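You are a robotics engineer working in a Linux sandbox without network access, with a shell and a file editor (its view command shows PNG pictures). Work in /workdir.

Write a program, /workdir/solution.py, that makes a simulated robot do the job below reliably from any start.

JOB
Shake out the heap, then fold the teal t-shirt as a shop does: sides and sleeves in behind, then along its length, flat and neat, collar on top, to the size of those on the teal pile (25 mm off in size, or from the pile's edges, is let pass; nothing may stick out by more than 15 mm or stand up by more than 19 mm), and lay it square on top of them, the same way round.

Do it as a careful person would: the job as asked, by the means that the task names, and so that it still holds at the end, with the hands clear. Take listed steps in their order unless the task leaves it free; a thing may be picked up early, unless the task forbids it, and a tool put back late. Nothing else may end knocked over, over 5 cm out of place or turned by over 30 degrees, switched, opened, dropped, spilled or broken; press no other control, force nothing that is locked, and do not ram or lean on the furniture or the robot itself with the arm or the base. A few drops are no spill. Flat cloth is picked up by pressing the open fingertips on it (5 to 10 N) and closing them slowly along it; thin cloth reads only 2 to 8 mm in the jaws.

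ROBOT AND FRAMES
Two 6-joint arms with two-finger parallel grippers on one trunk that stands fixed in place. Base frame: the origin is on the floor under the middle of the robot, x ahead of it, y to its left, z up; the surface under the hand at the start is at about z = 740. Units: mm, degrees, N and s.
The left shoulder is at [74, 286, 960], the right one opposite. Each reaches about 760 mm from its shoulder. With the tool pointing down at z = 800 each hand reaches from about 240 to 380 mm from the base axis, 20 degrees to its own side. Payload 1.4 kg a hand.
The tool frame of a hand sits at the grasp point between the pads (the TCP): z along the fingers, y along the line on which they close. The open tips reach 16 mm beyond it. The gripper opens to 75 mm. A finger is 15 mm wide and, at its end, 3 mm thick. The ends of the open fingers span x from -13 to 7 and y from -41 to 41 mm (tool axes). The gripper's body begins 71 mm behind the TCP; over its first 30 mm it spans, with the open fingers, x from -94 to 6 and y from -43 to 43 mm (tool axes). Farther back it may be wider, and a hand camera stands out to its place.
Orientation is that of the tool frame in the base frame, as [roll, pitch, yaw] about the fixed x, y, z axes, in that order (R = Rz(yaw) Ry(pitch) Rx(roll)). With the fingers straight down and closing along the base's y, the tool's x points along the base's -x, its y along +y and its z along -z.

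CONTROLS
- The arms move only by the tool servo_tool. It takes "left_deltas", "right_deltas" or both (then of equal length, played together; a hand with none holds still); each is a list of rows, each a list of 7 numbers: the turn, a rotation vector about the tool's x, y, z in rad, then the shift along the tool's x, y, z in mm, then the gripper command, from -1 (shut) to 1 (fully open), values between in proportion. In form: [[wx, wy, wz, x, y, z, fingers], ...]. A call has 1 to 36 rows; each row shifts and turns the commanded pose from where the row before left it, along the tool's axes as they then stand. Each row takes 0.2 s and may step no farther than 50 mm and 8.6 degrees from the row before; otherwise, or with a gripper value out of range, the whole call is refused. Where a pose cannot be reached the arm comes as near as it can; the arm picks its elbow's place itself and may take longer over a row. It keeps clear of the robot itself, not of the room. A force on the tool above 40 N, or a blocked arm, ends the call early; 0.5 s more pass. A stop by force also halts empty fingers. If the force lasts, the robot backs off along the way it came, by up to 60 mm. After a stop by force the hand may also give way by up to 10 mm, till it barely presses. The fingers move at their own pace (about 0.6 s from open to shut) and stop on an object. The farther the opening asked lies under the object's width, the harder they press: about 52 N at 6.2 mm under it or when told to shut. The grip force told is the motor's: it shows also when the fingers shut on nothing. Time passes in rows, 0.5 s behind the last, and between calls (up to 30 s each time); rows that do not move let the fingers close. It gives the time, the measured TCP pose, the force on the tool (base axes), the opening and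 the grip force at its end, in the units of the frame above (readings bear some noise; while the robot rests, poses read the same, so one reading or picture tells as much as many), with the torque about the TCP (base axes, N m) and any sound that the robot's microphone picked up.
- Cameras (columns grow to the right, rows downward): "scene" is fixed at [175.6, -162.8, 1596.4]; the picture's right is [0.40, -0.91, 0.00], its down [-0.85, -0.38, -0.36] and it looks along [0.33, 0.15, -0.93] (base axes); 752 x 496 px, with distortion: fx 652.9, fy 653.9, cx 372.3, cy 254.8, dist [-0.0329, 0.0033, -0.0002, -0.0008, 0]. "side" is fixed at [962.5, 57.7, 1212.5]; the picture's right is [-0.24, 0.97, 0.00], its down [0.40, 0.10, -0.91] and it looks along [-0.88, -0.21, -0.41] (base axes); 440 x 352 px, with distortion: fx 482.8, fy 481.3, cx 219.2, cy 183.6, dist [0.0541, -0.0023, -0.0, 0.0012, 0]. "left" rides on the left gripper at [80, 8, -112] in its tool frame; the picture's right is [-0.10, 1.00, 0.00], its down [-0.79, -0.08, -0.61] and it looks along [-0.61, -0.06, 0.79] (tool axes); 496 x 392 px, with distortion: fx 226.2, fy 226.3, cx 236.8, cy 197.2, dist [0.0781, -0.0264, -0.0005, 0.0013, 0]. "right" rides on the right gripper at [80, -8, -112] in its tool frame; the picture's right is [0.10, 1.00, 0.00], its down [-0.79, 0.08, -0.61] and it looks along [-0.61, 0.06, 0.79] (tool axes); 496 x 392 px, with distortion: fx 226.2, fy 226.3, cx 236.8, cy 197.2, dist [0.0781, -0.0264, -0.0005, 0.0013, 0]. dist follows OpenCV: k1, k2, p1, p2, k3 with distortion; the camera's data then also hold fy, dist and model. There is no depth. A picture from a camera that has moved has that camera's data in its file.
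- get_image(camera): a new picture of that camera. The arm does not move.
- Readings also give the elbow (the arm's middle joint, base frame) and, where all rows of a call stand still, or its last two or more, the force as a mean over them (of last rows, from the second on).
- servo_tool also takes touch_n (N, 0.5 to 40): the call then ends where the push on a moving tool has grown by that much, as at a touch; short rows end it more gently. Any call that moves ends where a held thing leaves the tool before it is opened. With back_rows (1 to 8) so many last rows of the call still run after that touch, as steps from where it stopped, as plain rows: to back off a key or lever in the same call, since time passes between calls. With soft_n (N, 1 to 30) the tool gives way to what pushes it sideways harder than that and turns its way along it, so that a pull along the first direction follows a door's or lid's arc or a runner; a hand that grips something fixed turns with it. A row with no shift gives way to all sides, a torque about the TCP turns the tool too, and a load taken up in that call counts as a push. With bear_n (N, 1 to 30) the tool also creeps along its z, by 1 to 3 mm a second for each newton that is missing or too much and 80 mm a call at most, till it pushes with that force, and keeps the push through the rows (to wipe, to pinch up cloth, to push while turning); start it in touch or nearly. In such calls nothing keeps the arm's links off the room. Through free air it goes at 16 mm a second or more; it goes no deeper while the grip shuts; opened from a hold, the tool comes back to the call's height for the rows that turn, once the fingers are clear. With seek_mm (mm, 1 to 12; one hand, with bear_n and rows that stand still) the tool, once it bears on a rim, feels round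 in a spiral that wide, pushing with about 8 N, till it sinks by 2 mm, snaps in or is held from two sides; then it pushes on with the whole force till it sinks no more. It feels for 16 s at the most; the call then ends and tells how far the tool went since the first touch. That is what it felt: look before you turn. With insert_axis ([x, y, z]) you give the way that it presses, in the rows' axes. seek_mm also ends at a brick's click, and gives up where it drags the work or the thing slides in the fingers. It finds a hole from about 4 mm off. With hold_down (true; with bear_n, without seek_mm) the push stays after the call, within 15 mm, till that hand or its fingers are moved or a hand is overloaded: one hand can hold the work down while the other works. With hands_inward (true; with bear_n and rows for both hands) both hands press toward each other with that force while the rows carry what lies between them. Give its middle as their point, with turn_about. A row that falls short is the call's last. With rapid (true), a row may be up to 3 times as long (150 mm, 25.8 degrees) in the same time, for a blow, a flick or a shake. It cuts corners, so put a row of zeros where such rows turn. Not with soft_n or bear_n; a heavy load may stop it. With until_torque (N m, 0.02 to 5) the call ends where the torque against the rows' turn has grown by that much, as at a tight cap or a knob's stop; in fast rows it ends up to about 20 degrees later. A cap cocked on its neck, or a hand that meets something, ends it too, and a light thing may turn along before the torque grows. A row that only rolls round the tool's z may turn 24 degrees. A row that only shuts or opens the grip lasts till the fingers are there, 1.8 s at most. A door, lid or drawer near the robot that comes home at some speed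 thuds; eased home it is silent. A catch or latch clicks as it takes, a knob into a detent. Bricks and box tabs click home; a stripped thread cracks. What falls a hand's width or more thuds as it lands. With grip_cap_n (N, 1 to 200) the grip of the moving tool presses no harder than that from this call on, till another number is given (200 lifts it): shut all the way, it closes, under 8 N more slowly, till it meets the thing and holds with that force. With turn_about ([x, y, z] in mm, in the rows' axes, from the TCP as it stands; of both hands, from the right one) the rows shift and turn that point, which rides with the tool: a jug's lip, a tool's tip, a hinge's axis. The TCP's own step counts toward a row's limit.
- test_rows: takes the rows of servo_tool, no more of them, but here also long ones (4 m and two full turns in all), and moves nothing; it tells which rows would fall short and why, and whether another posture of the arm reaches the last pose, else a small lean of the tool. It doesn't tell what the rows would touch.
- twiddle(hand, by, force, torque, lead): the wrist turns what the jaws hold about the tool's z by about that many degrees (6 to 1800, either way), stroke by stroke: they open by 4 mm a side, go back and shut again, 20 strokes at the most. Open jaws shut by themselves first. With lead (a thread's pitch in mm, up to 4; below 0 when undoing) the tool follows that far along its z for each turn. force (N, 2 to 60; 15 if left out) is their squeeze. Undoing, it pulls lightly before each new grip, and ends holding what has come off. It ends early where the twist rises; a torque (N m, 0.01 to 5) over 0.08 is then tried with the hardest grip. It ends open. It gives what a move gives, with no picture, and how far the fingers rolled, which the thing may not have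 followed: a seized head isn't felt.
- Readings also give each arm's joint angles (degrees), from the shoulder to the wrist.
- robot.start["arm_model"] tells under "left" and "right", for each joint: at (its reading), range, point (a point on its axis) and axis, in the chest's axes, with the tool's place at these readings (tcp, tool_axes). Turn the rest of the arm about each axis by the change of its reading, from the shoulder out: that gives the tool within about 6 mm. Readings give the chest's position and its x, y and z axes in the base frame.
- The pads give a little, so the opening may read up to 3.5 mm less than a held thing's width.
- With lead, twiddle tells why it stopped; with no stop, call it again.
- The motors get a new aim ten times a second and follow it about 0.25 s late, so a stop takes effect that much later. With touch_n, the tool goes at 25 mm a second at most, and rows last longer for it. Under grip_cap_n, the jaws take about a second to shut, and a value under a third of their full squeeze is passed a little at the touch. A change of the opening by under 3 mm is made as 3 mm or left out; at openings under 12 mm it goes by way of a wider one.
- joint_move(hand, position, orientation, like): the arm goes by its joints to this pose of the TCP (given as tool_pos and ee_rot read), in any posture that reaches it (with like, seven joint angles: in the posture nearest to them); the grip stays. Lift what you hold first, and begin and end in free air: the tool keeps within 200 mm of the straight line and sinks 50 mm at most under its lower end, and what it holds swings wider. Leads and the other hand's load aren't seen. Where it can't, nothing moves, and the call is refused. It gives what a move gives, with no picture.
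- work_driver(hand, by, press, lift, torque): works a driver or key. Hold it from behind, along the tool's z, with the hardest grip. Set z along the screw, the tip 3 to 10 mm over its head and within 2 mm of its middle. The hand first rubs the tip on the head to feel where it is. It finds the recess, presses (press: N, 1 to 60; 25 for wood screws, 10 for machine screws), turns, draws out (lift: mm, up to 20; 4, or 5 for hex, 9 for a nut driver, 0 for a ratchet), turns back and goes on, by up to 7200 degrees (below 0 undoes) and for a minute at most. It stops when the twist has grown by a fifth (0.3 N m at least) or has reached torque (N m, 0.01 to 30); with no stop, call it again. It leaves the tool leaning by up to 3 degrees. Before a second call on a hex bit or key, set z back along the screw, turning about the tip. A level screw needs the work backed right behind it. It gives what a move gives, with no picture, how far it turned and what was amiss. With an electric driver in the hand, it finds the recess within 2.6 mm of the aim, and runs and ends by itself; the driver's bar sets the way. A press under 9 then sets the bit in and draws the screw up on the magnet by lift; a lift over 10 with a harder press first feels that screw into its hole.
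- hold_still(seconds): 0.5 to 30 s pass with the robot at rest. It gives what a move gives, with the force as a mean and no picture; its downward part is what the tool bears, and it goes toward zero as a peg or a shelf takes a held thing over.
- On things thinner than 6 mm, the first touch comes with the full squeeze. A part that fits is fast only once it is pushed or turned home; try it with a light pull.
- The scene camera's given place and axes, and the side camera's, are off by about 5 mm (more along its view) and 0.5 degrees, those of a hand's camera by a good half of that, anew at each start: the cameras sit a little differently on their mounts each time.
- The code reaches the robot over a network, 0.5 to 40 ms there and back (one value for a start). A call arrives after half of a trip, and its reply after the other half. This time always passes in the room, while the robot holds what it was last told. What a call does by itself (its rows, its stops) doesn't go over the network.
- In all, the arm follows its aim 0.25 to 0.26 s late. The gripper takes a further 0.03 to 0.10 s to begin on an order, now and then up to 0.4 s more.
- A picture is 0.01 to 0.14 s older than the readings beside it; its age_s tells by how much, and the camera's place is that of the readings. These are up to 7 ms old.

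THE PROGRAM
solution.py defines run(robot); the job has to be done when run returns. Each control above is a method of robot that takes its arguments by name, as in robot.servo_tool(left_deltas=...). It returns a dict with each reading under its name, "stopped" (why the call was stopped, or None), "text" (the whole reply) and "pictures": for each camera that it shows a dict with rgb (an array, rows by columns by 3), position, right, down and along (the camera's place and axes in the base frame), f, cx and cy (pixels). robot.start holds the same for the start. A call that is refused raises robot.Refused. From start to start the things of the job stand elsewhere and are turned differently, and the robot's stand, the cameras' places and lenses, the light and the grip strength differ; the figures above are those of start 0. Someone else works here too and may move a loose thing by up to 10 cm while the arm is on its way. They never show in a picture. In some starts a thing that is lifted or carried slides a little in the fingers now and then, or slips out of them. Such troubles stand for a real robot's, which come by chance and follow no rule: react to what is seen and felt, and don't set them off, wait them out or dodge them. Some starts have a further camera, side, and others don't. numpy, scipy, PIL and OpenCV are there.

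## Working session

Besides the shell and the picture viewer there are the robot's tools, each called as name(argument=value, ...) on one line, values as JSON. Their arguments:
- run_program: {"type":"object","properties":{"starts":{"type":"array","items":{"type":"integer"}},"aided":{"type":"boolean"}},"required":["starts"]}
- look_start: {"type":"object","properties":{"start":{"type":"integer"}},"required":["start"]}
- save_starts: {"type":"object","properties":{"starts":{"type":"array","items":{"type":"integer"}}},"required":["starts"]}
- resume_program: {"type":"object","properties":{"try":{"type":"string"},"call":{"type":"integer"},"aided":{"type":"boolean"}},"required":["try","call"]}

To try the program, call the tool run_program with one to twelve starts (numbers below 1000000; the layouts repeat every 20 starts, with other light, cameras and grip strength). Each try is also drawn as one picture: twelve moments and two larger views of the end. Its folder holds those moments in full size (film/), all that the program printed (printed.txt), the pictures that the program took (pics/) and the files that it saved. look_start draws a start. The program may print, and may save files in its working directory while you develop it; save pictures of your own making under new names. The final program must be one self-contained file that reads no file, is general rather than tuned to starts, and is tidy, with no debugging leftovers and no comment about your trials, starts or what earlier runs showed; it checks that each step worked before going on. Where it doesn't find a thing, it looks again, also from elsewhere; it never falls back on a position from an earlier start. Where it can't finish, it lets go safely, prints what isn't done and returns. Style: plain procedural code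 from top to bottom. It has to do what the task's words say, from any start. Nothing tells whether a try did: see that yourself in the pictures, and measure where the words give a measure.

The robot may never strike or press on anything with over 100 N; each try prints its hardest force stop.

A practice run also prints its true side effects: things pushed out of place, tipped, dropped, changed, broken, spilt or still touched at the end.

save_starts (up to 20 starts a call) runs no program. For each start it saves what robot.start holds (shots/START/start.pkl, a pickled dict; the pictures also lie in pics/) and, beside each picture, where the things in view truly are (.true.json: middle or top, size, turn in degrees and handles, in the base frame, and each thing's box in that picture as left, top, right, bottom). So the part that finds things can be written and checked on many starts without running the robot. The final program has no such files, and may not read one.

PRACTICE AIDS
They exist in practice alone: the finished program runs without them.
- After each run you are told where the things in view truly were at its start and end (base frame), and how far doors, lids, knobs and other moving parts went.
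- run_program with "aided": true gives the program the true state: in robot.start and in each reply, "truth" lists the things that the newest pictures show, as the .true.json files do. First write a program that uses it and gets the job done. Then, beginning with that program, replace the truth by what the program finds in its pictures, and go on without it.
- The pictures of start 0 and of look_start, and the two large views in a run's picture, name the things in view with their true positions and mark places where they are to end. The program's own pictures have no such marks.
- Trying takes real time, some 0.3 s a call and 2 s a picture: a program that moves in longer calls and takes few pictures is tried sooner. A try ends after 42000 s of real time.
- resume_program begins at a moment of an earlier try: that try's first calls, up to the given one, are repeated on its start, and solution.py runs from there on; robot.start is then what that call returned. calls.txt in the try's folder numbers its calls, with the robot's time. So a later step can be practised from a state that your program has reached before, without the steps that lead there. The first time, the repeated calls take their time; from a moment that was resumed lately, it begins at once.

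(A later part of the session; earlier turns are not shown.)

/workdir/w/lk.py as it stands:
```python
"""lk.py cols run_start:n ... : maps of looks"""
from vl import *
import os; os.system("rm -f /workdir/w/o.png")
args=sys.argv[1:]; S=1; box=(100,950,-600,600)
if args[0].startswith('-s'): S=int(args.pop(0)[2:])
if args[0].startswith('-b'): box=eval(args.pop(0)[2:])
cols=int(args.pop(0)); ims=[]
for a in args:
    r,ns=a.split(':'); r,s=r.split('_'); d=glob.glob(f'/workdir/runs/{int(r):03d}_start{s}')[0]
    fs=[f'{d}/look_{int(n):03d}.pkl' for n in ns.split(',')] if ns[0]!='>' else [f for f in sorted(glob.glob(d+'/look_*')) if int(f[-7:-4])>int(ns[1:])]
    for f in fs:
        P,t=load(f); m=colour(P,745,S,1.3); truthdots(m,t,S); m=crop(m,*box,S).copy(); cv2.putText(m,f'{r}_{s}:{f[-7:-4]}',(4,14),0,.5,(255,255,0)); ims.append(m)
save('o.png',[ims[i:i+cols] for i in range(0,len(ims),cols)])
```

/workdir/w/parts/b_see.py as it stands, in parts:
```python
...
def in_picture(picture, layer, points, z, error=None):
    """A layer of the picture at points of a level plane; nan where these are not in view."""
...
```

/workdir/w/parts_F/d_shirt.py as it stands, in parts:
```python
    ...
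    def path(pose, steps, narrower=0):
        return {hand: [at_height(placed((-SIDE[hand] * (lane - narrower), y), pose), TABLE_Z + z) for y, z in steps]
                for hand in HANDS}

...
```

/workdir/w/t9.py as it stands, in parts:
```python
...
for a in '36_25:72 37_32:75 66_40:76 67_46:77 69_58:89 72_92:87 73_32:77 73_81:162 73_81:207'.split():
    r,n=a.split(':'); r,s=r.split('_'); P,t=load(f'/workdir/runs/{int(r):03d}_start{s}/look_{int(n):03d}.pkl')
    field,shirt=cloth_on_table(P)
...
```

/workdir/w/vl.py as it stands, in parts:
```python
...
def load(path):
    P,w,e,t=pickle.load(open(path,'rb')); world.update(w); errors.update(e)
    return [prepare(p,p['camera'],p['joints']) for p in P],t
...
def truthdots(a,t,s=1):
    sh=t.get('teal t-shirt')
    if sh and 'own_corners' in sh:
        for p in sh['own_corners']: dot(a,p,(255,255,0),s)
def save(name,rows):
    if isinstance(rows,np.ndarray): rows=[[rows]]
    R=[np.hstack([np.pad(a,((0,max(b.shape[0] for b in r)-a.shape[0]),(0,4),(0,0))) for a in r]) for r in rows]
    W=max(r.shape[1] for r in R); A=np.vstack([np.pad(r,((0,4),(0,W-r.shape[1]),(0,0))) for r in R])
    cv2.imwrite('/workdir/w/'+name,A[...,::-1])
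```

```bash
cd /workdir; cat > w/sum.sh <<'E'
for d in /workdir/runs/$1_*; do echo == $d; grep -v "^#\|^    T \[\[\|^LOOK\|^PEEK\|^lay\|^    board\|^  File\|^    [a-z~^]\|^room\|MARK late\|^  *~" $d/log.txt | sed 's/^CAL {.table.: array(\(.*\)), .board.*} /CAL \1 /' | cut -c1-${2:-260}; ls $d/look_* | sed 's/.*look_//;s/.pkl//' | tr '\n' ' '; echo; done
E
sh w/sum.sh 081
```

```text
== /workdir/runs/081_start159
CALSHARE 0.975485188968335
CAL [ 663.2, -171.7,   12.4] [ 1.  -0.7  0.2]
[445. 290.   0.]
MARK cal 22 14:28:53
board [ 541.  -370.7   19.2] goal [ 512.  -603.2    0. ]
board [ 544.7 -579.2    7.4] goal [ 512.  -603.2    0. ]
board [ 531.3 -554.9    2. ] goal [ 512.  -603.2    0. ]
MARK make_room 58 14:30:42
MARK take_heap 70 14:31:57
diagonal 773.2246044752333
sleeve [900.9 268.7 -46.3] 0.7722772277227723
neck [910.2 258.3 -47.2] 0.9565217391304348 [ 1.6 -5.1]
MARK take_shoulders 108 14:42:00
shoulders 403.95189598302153
   !! left hand out of reach, approached as far as the arm can: row 1 (row 1: the arm is stretched; short by 0.0 mm and 3.0 degrees)
corner [ 348.6 -117. ] [351.5 -47.2] -141.97594799151076
side 624.4958437292568
MARK take_one_side 140 14:51:03
inspect [575.5 277.3  18.8] 0.7627118644067796 [724.8 289.7  -4.7] 0.9555555555555556
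fold_sides: the shirt does not lie flat
MARK make_room 153 14:51:27
MARK take_heap 172 14:53:48
diagonal 784.085483324439
sleeve [1127.  -336.1 -132.5] 0.39603960396039606
diagonal 795.2880743484529
sleeve [ 979.  -185.8 -141.8] 0.6435643564356436
neck [ 982.8 -183.4 -140.9] 0.6956521739130435 [-2.3 -5.1]
take_shoulders: the left hand cannot reach [773. 409. 758.]
009 034 046 058 065 078 100 124 147 160 180 199 211 225 245 
== /workdir/runs/081_start160
CALSHARE 1.0382293762575452
CAL [ 553. , -422.3,  -14.6] [-1.4 -0.9  0.2]
[445. 235.   0.]
MARK cal 22 14:28:50
board [ 360.6 -517.9  -13.8] goal [ 288.7 -654.6    0. ]
MARK make_room 34 14:29:30
MARK take_heap 46 14:30:38
diagonal 771.7112581341088
sleeve [912.1 126.2 -43.9] 0.9603960396039604
neck [912.  124.  -43.7] 0.9782608695652174 [ 2.  -3.4]
   !! left hand out of reach, approached as far as the arm can: row 7 (row 7: the arm would meet the other arm; short by 29.0 mm and 2.0 degrees)
   !! left hand out of reach, approached as far as the arm can: row 1 (row 1: the arm would meet the other arm; short by 72.0 mm and 2.0 degrees)
take_shoulders: an arm fell short of its aim
   !! left hand out of reach, approached as far as the arm can: row 1 (row 1: the arm would meet the other arm; short by 37.0 mm and 4.0 degrees)
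MARK make_room 86 14:38:59
MARK take_heap 99 14:40:32
take_shoulders: the left hand cannot reach [ 514. -234.  758.]
MARK make_room 132 14:48:39
MARK take_heap 145 14:50:38
diagonal 722.7218980331472
sleeve [1086.  -243.7 -116.4] 0.4158415841584158
diagonal 595.7776100975094
Traceback (most recent call last):
AssertionError: dev limit
009 034 041 054 075 093 111 125 139 153 172 184 198 206 230 
```

```bash
cd /workdir; cat > w/seg.sh <<'E'
# seg.sh run from to
awk -v a=$2 -v b=$3 '/^#/{n=substr($1,2)+0} n>=a&&n<=b' /workdir/runs/$1/log.txt | cut -c1-200 | awk '!/^    T/ || prev!=$0 {print} /^    T/{prev=$0}'
E
sh w/seg.sh 081_start159 104 140; sh w/seg.sh 081_start160 76 84;  python3 w/lk.py -s1 4 '81_159:100,124,147,199,245' '81_160:75,125,198'
```

```text
#104 3r 143.6s 9R  |l 330,2,830 e3,-3,8 F-0,1,1 w50.4 |r 578,-270,834 e1,1,8 F-4,-1,1 w51.0
#105 1r 144.5s 2  |l 331,1,780 e4,-4,9 F-1,0,1 w50.4 |r 579,-269,783 e2,1,8 F-0,-1,0 w51.0
#106 18r 145.6s 3  |l 329,4,757 e7,-7,16 F2,-4,8 w50.3 |r 579,-273,760 e11,-1,21 F3,2,5 w51.0
#107 18r 146.3s 1  |l 329,4,757 e8,-7,18 F2,-2,8 w50.3 |r 578,-273,759 e14,-1,29 F3,3,8 w51.0
#108 125r 151.8s 1  |l 331,8,757 e10,-4,18 F2,-1,8 w2.9 |r 579,-274,759 e15,-2,29 F-2,0,6 w3.9
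MARK take_shoulders 108 14:42:00
    T [[724, 448, 742], [444, 97, 746], [753, -315, 746], [270, 143, 745]] neck [435, -187, 746] open 0.65 top 766.0
    board [517.0, -593.0, 744.0] 0.0 [ 517.7 -596.2    0.2]
#109 69r 155.5s 15R  |l 437,236,1426 e1,-6,-7 F-2,-0,-4 w2.9 |r 422,-125,1435 e0,1,-7 F-1,-0,-4 w3.8
    T [[487, 289, 836], [466, -107, 840], [502, -120, 1264], [438, 292, 1297]] neck [413, 31, 1373] open 0.1 top 1443.0
#110 12r 156.3s 1  |l 443,253,1425 e7,-10,-8 F2,-2,2 w2.9 |r 425,-138,1429 e4,10,-13 F-1,1,-1 w3.8
#111 9r 157.1s 1  |l 443,262,1425 e7,-17,-9 F-1,-2,-2 w2.9 |r 426,-146,1430 e4,16,-12 F1,2,1 w3.8
shoulders 403.95189598302153
#112 24r 159.2s 8R  |l 449,263,1419 e13,-15,-14 F-2,-2,-4 w2.9 |r 428,-146,1432 e7,16,-10 F1,2,1 w3.8
    T [[477, 260, 826], [423, -147, 836], [550, -149, 1279], [434, 338, 1298]] neck [424, 32, 1398] open 0.16 top 1439.0
lay 290 660 403.95189598302153
lay 820 220 403.95189598302153
#114 19r 160.9s 5  |l 279,256,1401 e3,-11,-2 F2,0,-4 w2.9 |r 265,-142,1402 e1,9,-4 F0,1,2 w3.8
    T [[276, 285, 809], [229, -146, 810], [321, -151, 1229], [262, 310, 1273]] neck [255, 32, 1378] open 0.12 top 1415.0
#115 29r 163.8s 11R  |l 805,261,967 e-2,-11,0 F-9,-0,-1 w2.9 |r 794,-138,966 e-4,10,-13 F-7,-1,-1 w3.8
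    T [[374, 314, 742], [370, -113, 742], [851, -160, 768], [769, 320, 843]] neck [779, 31, 928] open 0.63 top 974.0
#116 18r 165.3s 5  |l 767,91,846 e-2,-11,10 F-6,2,1 w2.9 |r 760,-318,891 e-1,12,-20 F2,1,-0 w3.8
    T [[476, 320, 756], [364, -104, 742], [857, -252, 744], [795, 168, 764]] neck [747, -144, 841] open 0.62 top 890.0
#117 20r 167.1s 1  |l 766,83,847 e-2,-19,11 F-1,1,-0 w40.9
   !! left hand out of reach, approached as far as the arm can: row 1 (row 1: the arm is stretched; short by 0.0 mm and 3.0 degrees)
#118 13r 168.2s 3  |l 768,100,927 e1,17,-18 F6,-2,-0 w40.9
    T [[490, 317, 756], [362, -103, 742], [857, -255, 744], [796, 142, 764]] neck [728, -181, 793] open 0.62 top 889.0
#119 26r 170.8s 10R  |l 329,274,1102 e-6,13,-9 F0,-1,0 w40.9
#121 16r 172.3s 5R  |l 171,-5,1012 e4,14,-12 F-0,-1,0 w0.0
    T [[490, 317, 756], [362, -103, 742], [857, -255, 744], [796, 142, 764]] neck [728, -181, 794] open 0.62 top 889.0
#123 14r 173.7s 4R  |l 349,-13,1014 e1,19,-10 F-2,2,-2 w0.0
PEEK 124
corner [ 348.6 -117. ] [351.5 -47.2] -141.97594799151076
#125 14r 175.1s 4R  |l 373,-34,820 e2,15,-4 F-2,1,2 w50.3
#126 10r 176.0s 2  |l 374,-36,769 e4,13,-3 F-1,1,1 w50.3
#127 11r 177.2s 3  |l 376,-40,758 e12,10,20 F1,-1,13 w50.3
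    T [[490, 316, 756], [363, -105, 742], [857, -255, 744], [796, 142, 764]] neck [728, -181, 794] open 0.62 top 889.0
#128 8r 177.9s 1  |l 376,-40,758 e8,14,11 F-3,3,6 w50.3
#129 86r 183.4s 1  |l 378,-43,758 e11,11,12 F-2,2,5 w3.5
#130 37r 186.4s 12R  |l 438,262,1314 e-0,9,-14 F-2,-2,-4 w3.2 |r 427,-306,1330 e1,3,-7 F1,0,1 w3.6
    T [[500, 303, 960], [457, 254, 1237], [367, -211, 1182], [424, -206, 811]] neck [410, -331, 1168] open 0.15 top 1322.0
#131 9r 187.3s 1  |l 444,280,1312 e6,-0,-16 F0,-3,-0 w3.1 |r 422,-323,1330 e-4,14,-7 F2,2,2 w3.6
#132 7r 188.0s 1  |l 443,291,1310 e5,-7,-18 F1,-5,4 w3.1 |r 418,-332,1336 e-8,22,-0 F-2,6,-4 w3.6
side 624.4958437292568
#133 24r 190.2s 8R  |l 449,292,1304 e11,-7,-23 F0,-4,-2 w3.2 |r 429,-336,1330 e3,17,-7 F0,3,-2 w3.6
    T [[370, 185, 969], [448, 260, 1201], [372, -258, 1177], [410, -191, 821]] neck [449, -374, 1151] open 0.18 top 1323.0
lay 290 540 624.4958437292568
lay 795 45 624.4958437292568
#135 13r 191.8s 5  |l 282,290,1277 e4,1,-10 F1,-2,0 w3.2 |r 262,-332,1292 e-3,15,2 F0,4,1 w3.6
    T [[286, 216, 918], [287, 266, 1172], [214, -251, 1140], [290, -204, 776]] neck [298, -362, 1120] open 0.14 top 1290.0
#136 31r 194.6s 11R  |l 787,290,789 e3,-4,-5 F-8,-2,1 w3.1 |r 777,-326,810 e-2,20,2 F-8,3,2 w3.6
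    T [[465, 236, 742], [716, 258, 751], [642, -253, 772], [329, -180, 741]] neck [650, -368, 742] open 0.74 top 797.0
#138 10r 195.5s 1  |l 786,312,790 e2,18,-4 F-4,-1,1 w41.2 |r 780,-343,815 e1,3,8 F-3,-0,1 w41.6
#139 6r 196.9s 4  |l 783,312,925 e-0,18,-24 F4,-0,-1 w41.2 |r 778,-345,951 e1,0,-11 F3,-0,-1 w41.6
#140 3r 199.8s 11R  |l 337,276,1100 e3,14,-11 F-0,0,-1 w41.2 |r 336,-300,1117 e-1,0,6 F0,0,2 w41.6
MARK take_one_side 140 14:51:03
    T [[459, 238, 742], [706, 263, 747], [640, -256, 760], [331, -181, 741]] neck [658, -360, 742] open 0.77 top 778.0
    board [517.0, -593.0, 744.0] 0.0 [ 517.7 -596.2    0.2]
#76 10r 98.7s 1  |l 715,266,828 e0,-4,6 F-2,0,1 w41.2
#77 12r 100.1s 4  |l 714,268,940 e-0,-2,-6 F4,0,-0 w41.2
#78 2r 102.0s 7R  |l 334,264,1112 e-1,3,1 F1,0,-0 w41.2 |r 339,-301,1114 e2,-1,2 F2,-0,1 w0.0
neck [912.  124.  -43.7] 0.9782608695652174 [ 2.  -3.4]
#79 2r 104.2s 9R  |l 358,-136,939 e10,20,119 F-4,6,-1 w51.0 |r 610,-423,917 e-1,2,99 F-3,-0,-0 w50.4
   !! left hand out of reach, approached as far as the arm can: row 7 (row 7: the arm would meet the other arm; short by 29.0 mm and 2.0 degrees)
#80 1r 104.9s 2R  |l 358,-137,939 e10,19,119 F0,1,-0 w51.0 |r 616,-425,878 e5,1,59 F2,0,0 w50.4
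   !! left hand out of reach, approached as far as the arm can: row 1 (row 1: the arm would meet the other arm; short by 72.0 mm and 2.0 degrees)
take_shoulders: an arm fell short of its aim
#81 1r 105.6s 1  |l 358,-138,939 e0,-0,-0 F-1,2,-0 w41.2
#82 1r 106.6s 1  |l 361,-138,959 e3,-1,-11 F4,-5,2 w41.2
#83 1r 107.5s 1  |r 615,-425,875 e-1,-1,-3 F1,1,-0 w41.4
#84 1r 108.5s 2  |r 615,-429,936 e-2,-6,-11 F-5,-1,-0 w41.4
```

View /workdir/w/o.png

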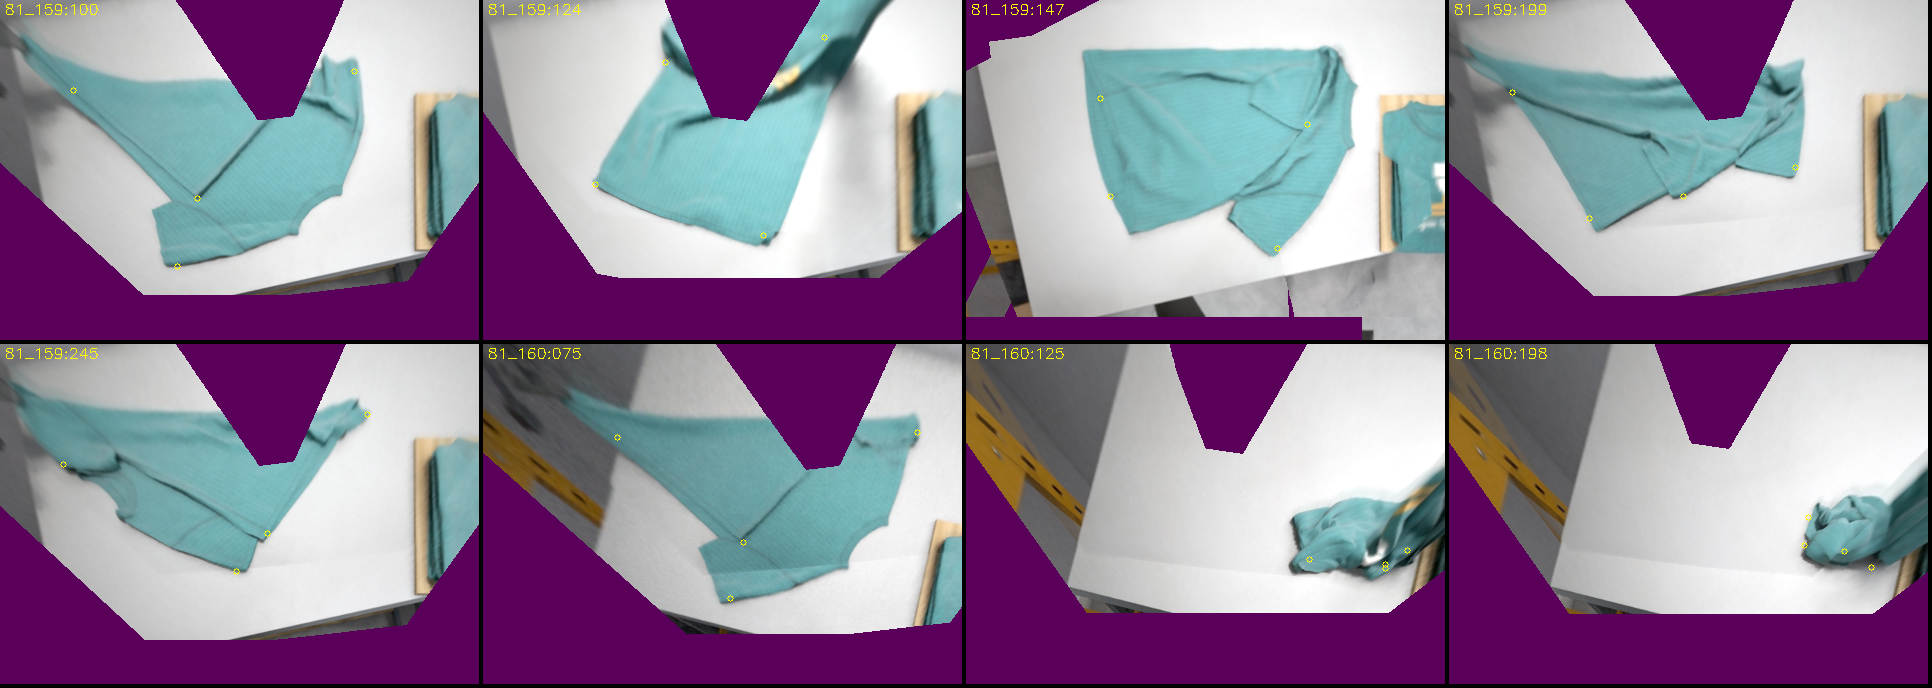

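```bash
cd /workdir; cat w/raw.py; for d in runs/07[3-9]_* runs/08*; do awk -v d=$d '/^PEEK/{p=$2} /^corner/{print d,p,$0; f=1} f&&/^#/&&$NF~/^w[0-9]\.[0-9]$/&&NF<10{print "    ",$0} /^side/{f=0; print "    ",$0; g=1} g&&/^    T/{print $0; g=0} /^inspect/{print "    ",$0}' $d/log.txt | cut -c1-170; done; grep -B2 -A12 "arm is stretched" runs/081_start159/calls.txt | cut -c1-600 | head -30
```

```text
"""raw.py x y half scale run_start:n ... : raw crops round a table point"""
from vl import *
x,y,H,S=map(float,sys.argv[1:5]); rows=[]
for a in sys.argv[5:]:
    r,n=a.split(':'); r,s=r.split('_'); P,t=load(glob.glob(f'/workdir/runs/{int(r):03d}_start{s}')[0]+f'/look_{int(n):03d}.pkl'); row=[]
    for p in P:
        pl,ax=eye(p); q=(np.array([x,y,755.])-pl)@ax; u=q[:2]/q[2]*p['f']+(p['cx'],p['cy']); h=H/q[2]*p['f']; k=S/(2*h)
        M=np.array([[k,0,S/2-k*u[0]],[0,k,S/2-k*u[1]]]); im=cv2.warpAffine(p['rgb'],M,(int(S),int(S)),flags=cv2.INTER_CUBIC)
        row.append((255*(im/255)**.8).astype(np.uint8))
    rows.append(row)
save('o.png',rows)
runs/073_start81 230 corner [  10.7 -184.3]
runs/074_start86 99 corner [ 423.  -168.9]
     #104 12r 137.7s 1  |l 436,-165,767 e18,-23,40 F1,-0,6 w3.1
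     side 569.4529305264413
    T [[326, 222, 916], [448, 265, 1353], [470, -262, 1257], [481, -252, 873]] neck [514, -218, 1250] open 0.15 top 1378.0
     inspect [626.4 274.9   6.4] 1.0 [521.2 371.4  13.6] 0.6888888888888889
runs/074_start97 99 corner [ 408.1 -126.3]
     #104 25r 144.4s 1  |l 423,-120,762 e15,-23,37 F-2,1,7 w4.1
     side 545.1909882571452
    T [[393, 268, 904], [460, 253, 1361], [446, -229, 1256], [471, -228, 868]] neck [507, -207, 1250] open 0.13 top 1379.0
     inspect [629.3 287.7   6.1] 1.0 [575.5 416.    0.5] 0.5555555555555556
runs/075_start86 99 corner [ 410.4 -161.2]
     #104 23r 141.2s 1  |l 428,-173,768 e21,-24,40 F0,-1,6 w2.4
     side 583.7917006709774
    T [[515, 273, 922], [439, 264, 1375], [461, -241, 1243], [680, -235, 887]] neck [553, -237, 1239] open 0.26 top 1375.0
     inspect [634.1 289.5   4.1] 1.0 [670.9 360.5   9.4] 0.5555555555555556
runs/075_start97 98 corner [ 412.5 -153.1]
     #103 14r 142.4s 1  |l 433,-152,762 e22,-19,38 F0,-0,6 w2.6
     side 570.0329524601497
    T [[491, 256, 916], [446, 255, 1371], [430, -249, 1248], [645, -219, 869]] neck [532, -192, 1227] open 0.22 top 1375.0
     inspect [630.3 291.    5.8] 1.0 [632.4 381.4   3.5] 0.4888888888888889
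runs/076_start102 75 corners [402.9 191.2] [ 402. -243.]
     #115 28r 167.8s 9R  |r 133,47,1029 e-5,2,-0 F0,1,0 w0.0
     #117 16r 169.2s 4R  |r 323,54,1035 e-3,-1,3 F-0,1,-0 w0.0
     #123 45r 179.3s 1  |r 366,7,759 e7,7,23 F-1,-2,9 w3.6
     side 704.3401451141823
    T [[466, 341, 1359], [710, 196, 1083], [644, -295, 1062], [474, -137, 1130]] neck [443, -398, 1361] open 0.39 top 1378.0
     inspect [751.9 312.6  19.1] 0.6949152542372882 [773.2 297.1   7. ] 0.6888888888888889
runs/076_start115 77 corners [418.2 139.3] [ 410.4 -256.2]
     #117 32r 169.5s 9R  |r 144,53,1031 e4,3,2 F-0,-1,-0 w0.0
     #119 17r 170.9s 4R  |r 330,58,1034 e3,-0,3 F-1,-2,-1 w0.0
runs/077_start130 100 corner [ 356.5 -157.5] [353.9 -83.2] -133.29582212223346
     #105 86r 149.5s 1  |l 373,-91,764 e6,-6,20 F-3,3,6 w3.6
     side 597.2483493690587
    T [[426, 269, 938], [451, 264, 1234], [384, -245, 1139], [380, -243, 844]] neck [446, -379, 1190] open 0.12 top 1319.0
     inspect [670.4 280.7   0.4] 1.0 [641.6 276.3   5.2] 0.8888888888888888
runs/079_start133 146 corner [ 350.1 -136.2] [349.6 -49.6] -143.47414581469403
     #151 49r 203.0s 1  |l 371,-49,760 e-6,-6,16 F-0,1,7 w2.6
     #156 22r 209.2s 1  |l 375,-50,761 e-7,-4,13 F-0,0,8 w2.6
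     #161 20r 215.4s 1  |l 380,-51,761 e-6,-3,12 F-2,-1,6 w2.2
     #164 19r 219.6s 7R  |r 544,-132,869 e85,-83,8 F3,1,0 w3.5
     #181 23r 239.3s 1  |l 462,273,757 e11,-6,17 F0,-0,5 w2.9
     #182 20r 240.2s 2  |r 336,-294,1111 e-1,6,0 F1,-1,1 w0.0
     #183 89r 246.4s 28R  |l 426,-192,775 e5,1,13 F-3,5,0 w2.9
     #198 20r 264.5s 1  |r 433,-203,759 e5,10,18 F0,-0,5 w3.2
     #199 14r 265.4s 2  |l 333,260,1118 e-1,-2,6 F1,-1,1 w0.0
     #200 44r 269.0s 15R  |r 358,-107,1519 e0,4,-7 F-0,0,-3 w3.2
     #201 23r 271.2s 8R  |r 355,-102,1513 e-3,9,-12 F-0,2,1 w3.2
     #202 29r 274.2s 12  |r 411,-440,1223 e-2,9,-4 F2,-1,3 w3.2
     #203 18r 275.8s 5R  |l 147,-24,1018 e-1,1,9 F0,1,-0 w0.0
     #205 16r 277.1s 4R  |l 340,-36,1027 e-1,4,12 F-0,-1,0 w0.0
     #211 20r 282.8s 1  |l 442,-195,760 e24,-31,52 F0,-0,5 w3.5
     #226 35r 304.6s 10R  |r 184,-99,1031 e0,1,2 F1,1,0 w0.0
     #228 21r 306.0s 4R  |r 386,-101,1041 e4,-2,3 F0,-0,-0 w0.0
     #230 23r 307.6s 4R  |r 344,-296,1122 e7,4,10 F1,1,2 w0.0
     #231 83r 314.0s 29R  |l 426,-191,777 e5,2,14 F3,-3,-1 w3.2
     #246 23r 332.4s 1  |r 436,-197,758 e5,7,18 F0,1,6 w3.5
runs/079_start144 100 corner [ 393.2 -214.3] [ 386.7 -117.5] -195.12941810468504
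     #104 29r 145.4s 1  |l 413,-126,765 e19,-18,33 F0,-1,6 w4.6
     side 560.8909299304602
    T [[540, 259, 968], [468, 182, 1241], [389, -274, 1181], [633, -262, 904]] neck [465, -392, 1170] open 0.26 top 1328.0
     inspect [703.1 276.8  -2.7] 0.576271186440678 [685.2 271.   -1.2] 0.9333333333333333
runs/079_start144 269 corner [ 363.2 -161.8] [369.1 -78. ] -172.81130102865663
     #273 67r 399.2s 1  |l 393,-81,764 e14,-10,29 F-0,2,8 w3.8
     side 596.3252990470428
    T [[461, 224, 1212], [487, 258, 960], [351, -229, 879], [421, -281, 1171]] neck [474, -376, 1158] open 0.14 top 1332.0
     inspect [716.3 249.1  -6.3] 0.6101694915254238 [676.4 287.1  -2.3] 0.8888888888888888
     side 603.5531904816089
    T [[506, 252, 961], [459, 254, 1236], [438, -282, 1132], [400, -249, 831]] neck [430, -396, 1156] open 0.15 top 1320.0
     inspect [715.2 251.3  -7.5] 0.7288135593220338 [714.3 270.4  -3.4] 0.8444444444444444
runs/080_start148 99 corner [ 347.9 -131.2] [336.2 -51.2] -145.74054090007877
     #103 18r 141.0s 1  |l 360,-53,761 e8,-15,23 F0,-1,7 w2.3
     #108 21r 147.2s 1  |l 362,-54,762 e5,-12,18 F0,-3,6 w2.3
     #112 21r 157.3s 1  |l 363,-57,762 e7,-14,23 F1,-0,7 w2.3
     side 612.1498648006035
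    T [[382, 196, 994], [456, 259, 1209], [389, -225, 1195], [380, -175, 850]] neck [437, -375, 1157] open 0.18 top 1329.0
     inspect [582.9 277.5  20. ] 0.6779661016949152 [761.6 273.7  -8.3] 0.7555555555555555
runs/080_start156 100 corner [ 361.6 -125. ] [344.4 -41.9] -141.10458575433196
     #104 42r 148.9s 1  |l 364,-57,762 e7,-13,21 F-0,-1,8 w4.1
     side 599.6080459633837
    T [[507, 268, 946], [475, 262, 1254], [371, -241, 1167], [601, -266, 889]] neck [463, -372, 1192] open 0.24 top 1330.0
     inspect [675.3 304.   -0.4] 1.0 [703.3 289.3  -2.2] 0.8444444444444444
runs/081_start159 124 corner [ 348.6 -117. ] [351.5 -47.2] -141.97594799151076
     #129 86r 183.4s 1  |l 378,-43,758 e11,11,12 F-2,2,5 w3.5
     side 624.4958437292568
    T [[370, 185, 969], [448, 260, 1201], [372, -258, 1177], [410, -191, 821]] neck [449, -374, 1151] open 0.18 top 1323.0
     inspect [575.5 277.3  18.8] 0.7627118644067796 [724.8 289.7  -4.7] 0.9555555555555556awk: fatal: cannot open file `runs/078_start130/log.txt' for reading: No such file or directory
```

```bash
cd /workdir/w; cat > /tmp/r.py <<'E'
import sys; sys.path.insert(0,'/workdir/w')
from vl import *
rows=[];row=[]
for a,(x,y) in {'77_130:100':(375,-90),'80_156:100':(365,-55),'79_144:100':(410,-130),'79_144:269':(390,-85),'79_133:146':(370,-60),'80_148:99':(360,-60),'81_159:124':(372,-50),'75_86:99':(430,-100)}.items():
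    r,n=a.split(':'); r,s=r.split('_'); P,t=load(f'/workdir/runs/{int(r):03d}_start{s}/look_{int(n):03d}.pkl'); p=P[0]
    g=np.moveaxis(np.mgrid[x+100:x-60:-0.4,y+130:y-110:-0.4],0,-1); im=np.nan_to_num(in_picture(p,'colour',g,743.))[...,1]
    m=np.median(im[100:200,200:400]); im=np.clip((im/m-0.7)/0.5,0,1); im=cv2.cvtColor((im*255).astype(np.uint8),cv2.COLOR_GRAY2RGB)
    for q in t['teal t-shirt']['own_corners'] if 'teal t-shirt' in t else []: cv2.circle(im,(int((y+130-q[1])/.4),int((x+100-q[0])/.4)),4,(255,255,0))
    cv2.putText(im,a,(2,14),0,.5,(255,255,0),1); row.append(im)
    if len(row)==4: rows.append(row); row=[]
save('o.png',rows)
E
python3 /tmp/r.py
```

```text
(no output)
```

View /workdir/w/o.png

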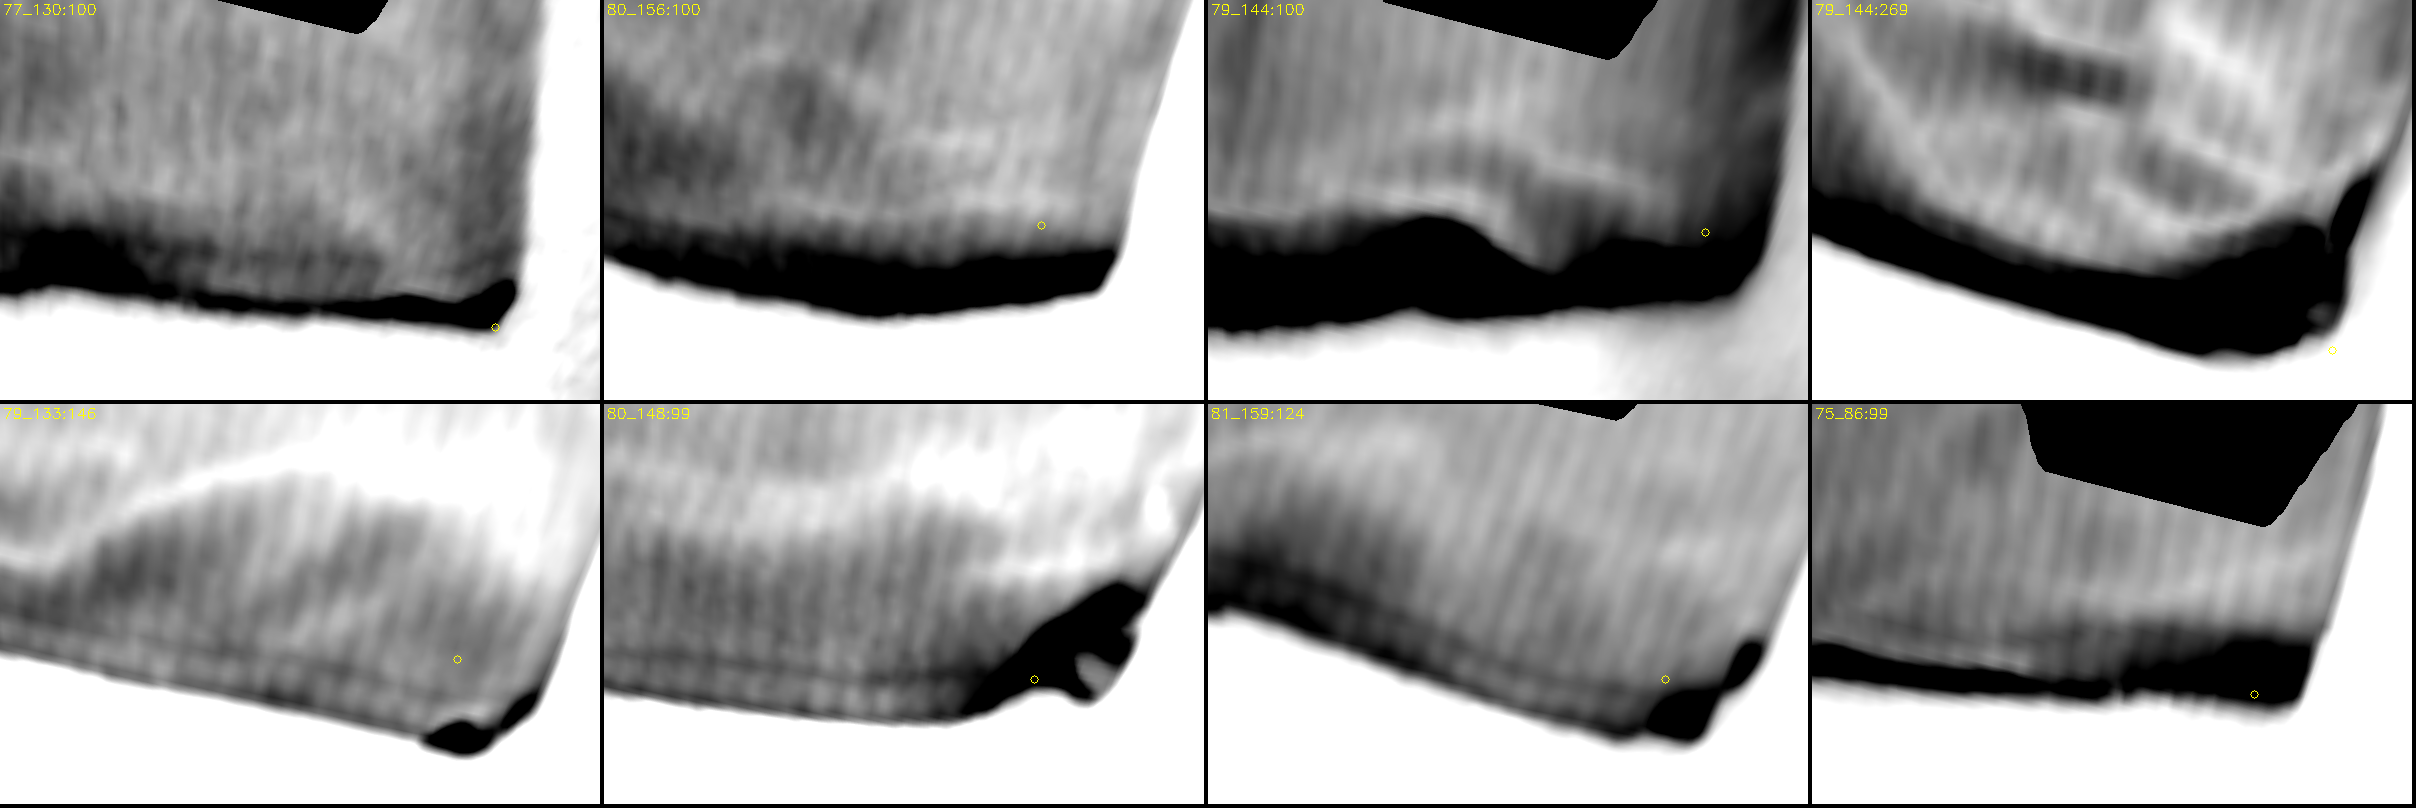

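```bash
cd /workdir/w; cp -r parts parts_O; wc -l parts/*.py; cat parts/a_motion.py
```

```text
  178 parts/a_motion.py
  308 parts/b_see.py
  256 parts/c_hands.py
  582 parts/d_shirt.py
 1324 total
import re
from contextlib import suppress

import cv2
import numpy as np
from scipy import ndimage
from scipy.optimize import least_squares
from scipy.spatial.transform import Rotation

TABLE_Z = 740.0
HANDS = ("left", "right")
SIDE = {"left": 1.0, "right": -1.0}
UP = np.array([0.0, 0.0, 1.0])

# Joint ranges that are used (turntable, shoulder, elbow, wrist pitch, wrist yaw, roll).
JOINT_LOW = np.array([-100, -80, 27, -84, -80, -115.0])
JOINT_HIGH = np.array([100, 112, 160, 85, 80, 115.0])
REST = {"left": (-8, -10, 85, 75, 0, 0), "right": (0, -10, 85, 75, 0, 0)}

robot = None
aim = {}        # hand -> [position, rotation, grip], as last commanded
readings = {}   # the newest readings
rolls = dict.fromkeys(HANDS, 0.0)   # how far each hand is rolled about its fingers, camera inward
holding = set()   # the hands that hold cloth
# How things truly stand against their readings. For a hand: the six joints' offsets (degrees) and the
# arm's shift (mm); then, for every camera, its turn (degrees) and shift (mm) on its mount.
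errors = {"left": np.zeros(15), "right": np.zeros(15), "scene": np.zeros(6)}


class Trouble(Exception):
    """A step did not work; the hands let go and the job is looked at anew."""


# ---------------------------------------------------------------- arm geometry

def unit(degrees):
    return np.array([np.cos(np.radians(degrees)), np.sin(np.radians(degrees))])


def bearing(v):
    return np.degrees(np.arctan2(v[1], v[0]))


def wrap(degrees):
    return (degrees + 180) % 360 - 180


def at_height(xy, z):
    return np.array([xy[0], xy[1], z], float)


def shoulder(hand):
    return np.array([60.0, 300.0 * SIDE[hand], 960.0])


def reach(hand, spot):
    return np.linalg.norm(spot - shoulder(hand)[:2], axis=-1)


def tool_axes(heading, tilt, roll=0):
    """Fingers down, swung up by tilt towards heading; but for a roll, the jaws close level and across it."""
    h, t = np.broadcast_arrays(np.radians(heading), np.radians(tilt))
    z = np.stack([np.sin(t) * np.cos(h), np.sin(t) * np.sin(h), -np.cos(t)], -1)
    y = np.stack([-np.sin(h), np.cos(h), np.zeros(h.shape)], -1)
    return np.stack([np.cross(y, z), y, z], -1) @ Rotation.from_euler("z", roll, degrees=True).as_matrix()


def joints_for(hand, position, axes):
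    """Joint angles for one pose, or for a stack of poses."""
    x, z = axes[..., 0], axes[..., 2]
    wrist = position - 166.2 * z - 44.4 * x - shoulder(hand)
    turn = np.arctan2(wrist[..., 1], wrist[..., 0])
    out = np.stack([np.cos(turn), np.sin(turn), np.zeros(turn.shape)], -1)
    yaw = np.arcsin(np.clip((z * np.cross(UP, out)).sum(-1), -1, 1))
    pitch = (np.arctan2((z * out).sum(-1), z[..., 2]) + np.pi / 2) % (2 * np.pi) - np.pi / 2
    r = np.hypot(wrist[..., 0], wrist[..., 1]) - 20 - 74 * np.sin(pitch)
    h = wrist[..., 2] - 74 * np.cos(pitch)
    bend = np.arccos(np.clip((r * r + h * h - 264 ** 2 - 252.3 ** 2) / (2 * 264 * 252.3), -1, 1))
    lift = np.arctan2(r, h) - np.arctan2(252.3 * np.sin(bend), 264 + 252.3 * np.cos(bend))
    elbow = bend + np.radians(13.76)
    x0 = np.cos(pitch)[..., None] * out - np.sin(pitch)[..., None] * UP
    roll = np.arctan2((x * np.cross(z, x0)).sum(-1), (x * x0).sum(-1))
    return np.degrees(np.stack([turn, lift, elbow, pitch - lift - elbow, yaw, roll], -1))


def pose_for(hand, joints):
    """The pose for one set of joint angles, or for a stack of them."""
    turn, lift, elbow, wrist_pitch, yaw, roll = np.split(np.radians(joints), 6, -1)
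    out = np.cos(turn) * (1, 0, 0) + np.sin(turn) * (0, 1, 0)
    pitch = lift + elbow + wrist_pitch
    upper, fore, last, x0 = (np.sin(a) * out + np.cos(a) * UP
                             for a in (lift, lift + elbow - np.radians(13.76), pitch, pitch + np.pi / 2))
    wrist = shoulder(hand) + 20 * out + 264 * upper + 252.3 * fore + 74 * last
    z = np.cos(yaw) * last + np.sin(yaw) * np.cross(UP, out)
    x = np.cos(roll) * x0 + np.sin(roll) * np.cross(z, x0)
    return wrist + 166.2 * z + 44.4 * x, np.stack([x, np.cross(z, x), z], -1)


def arm_shift(hand, error):
    """The arms are set up so that the joints' offsets do not move a hand that points down straight ahead."""
    ahead = np.array([0, 20, 108, 52, 0, 0.0])
    return error[6:9] + pose_for(hand, ahead)[0] - pose_for(hand, ahead + error[:6])[0]


def true_pose(hand, joints, error=None):
    error = errors[hand] if error is None else error
    position, axes = pose_for(hand, joints + error[:6])
    return position + arm_shift(hand, error), axes


def true_joints(hand, position, axes):
    """The joint readings at which the tool truly has this pose."""
    return joints_for(hand, position - arm_shift(hand, errors[hand]), axes) - errors[hand][:6]


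def in_range(joints):
    return ((joints >= JOINT_LOW) & (joints <= JOINT_HIGH)).all(-1)


# ---------------------------------------------------------------- moving

def measured(hand):
    return np.array(readings[hand + "_tool_pos"], float)


def adopt_measured(hand):
    aim[hand][0] = measured(hand)
    aim[hand][1] = Rotation.from_euler("xyz", readings[hand + "_ee_rot"], degrees=True).as_matrix()


def play(poses, grip=None):
    """Runs the hands through their poses, one a row, and checks that they got there."""
    done = 0
    while done < len(next(iter(poses.values()))):
        deltas = {}
        for hand, path in poses.items():
            rows = []
            for position, axes in path[done:done + 36]:
                last_position, last_axes, last_grip = aim[hand]
                aim[hand] = [position, axes, last_grip if grip is None or hand in holding else grip]
                rows.append([*Rotation.from_matrix(last_axes.T @ axes).as_rotvec(),
                             *(last_axes.T @ (position - last_position)), aim[hand][2]])
            deltas[hand + "_deltas"] = np.array(rows, float).tolist()
        steps = np.vstack(list(deltas.values()))
        rapid = bool(np.linalg.norm(steps[:, 3:6], axis=1).max() > 49
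                     or np.linalg.norm(steps[:, :3], axis=1).max() > np.radians(8.4))
        reply = robot.servo_tool(rapid=rapid, **deltas)
        readings.update(reply)
        short = re.search(r"out of reach\D*(\d+)", reply["text"])   # such a row is the call's last
        done += int(short[1]) if short else len(rows)
        missed = max(np.linalg.norm(measured(hand) - path[done - 1][0]) for hand, path in poses.items())
        if reply["stopped"] or short or missed > 100:
            for hand in poses:
                adopt_measured(hand)
            if reply["stopped"] or missed > 40:
                raise Trouble(reply["stopped"] or "an arm fell short of its aim")
        for hand in sorted(holding):
            if readings[hand + "_grip_width"] < 0.5:
                holding.discard(hand)
                raise Trouble(f"the {hand} hand has lost the cloth")


def sweep(routes, pace=100, grip=None, rest=0):
    """Moves the hands together through lists of joint angles, at most pace mm a row."""
    current = {hand: joints_for(hand, *aim[hand][:2]) for hand in routes}
    poses = {hand: [] for hand in routes}
    for leg in zip(*routes.values()):
        goal = dict(zip(routes, np.array(leg, float)))
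        count = 1
        for hand in routes:
            samples = [pose_for(hand, q) for q in np.linspace(current[hand], goal[hand], 7)]
            for (p0, r0), (p1, r1) in zip(samples, samples[1:]):
                turn = np.degrees(Rotation.from_matrix(r0.T @ r1).magnitude())
                count = max(count, int(np.ceil(6 * max(np.linalg.norm(p1 - p0) / pace, turn / 20))))
        for hand in routes:
            poses[hand] += [pose_for(hand, q) for q in np.linspace(current[hand], goal[hand], count + 1)[1:]]
        current = goal
    play({hand: path + path[-1:] * rest for hand, path in poses.items()}, grip)
```

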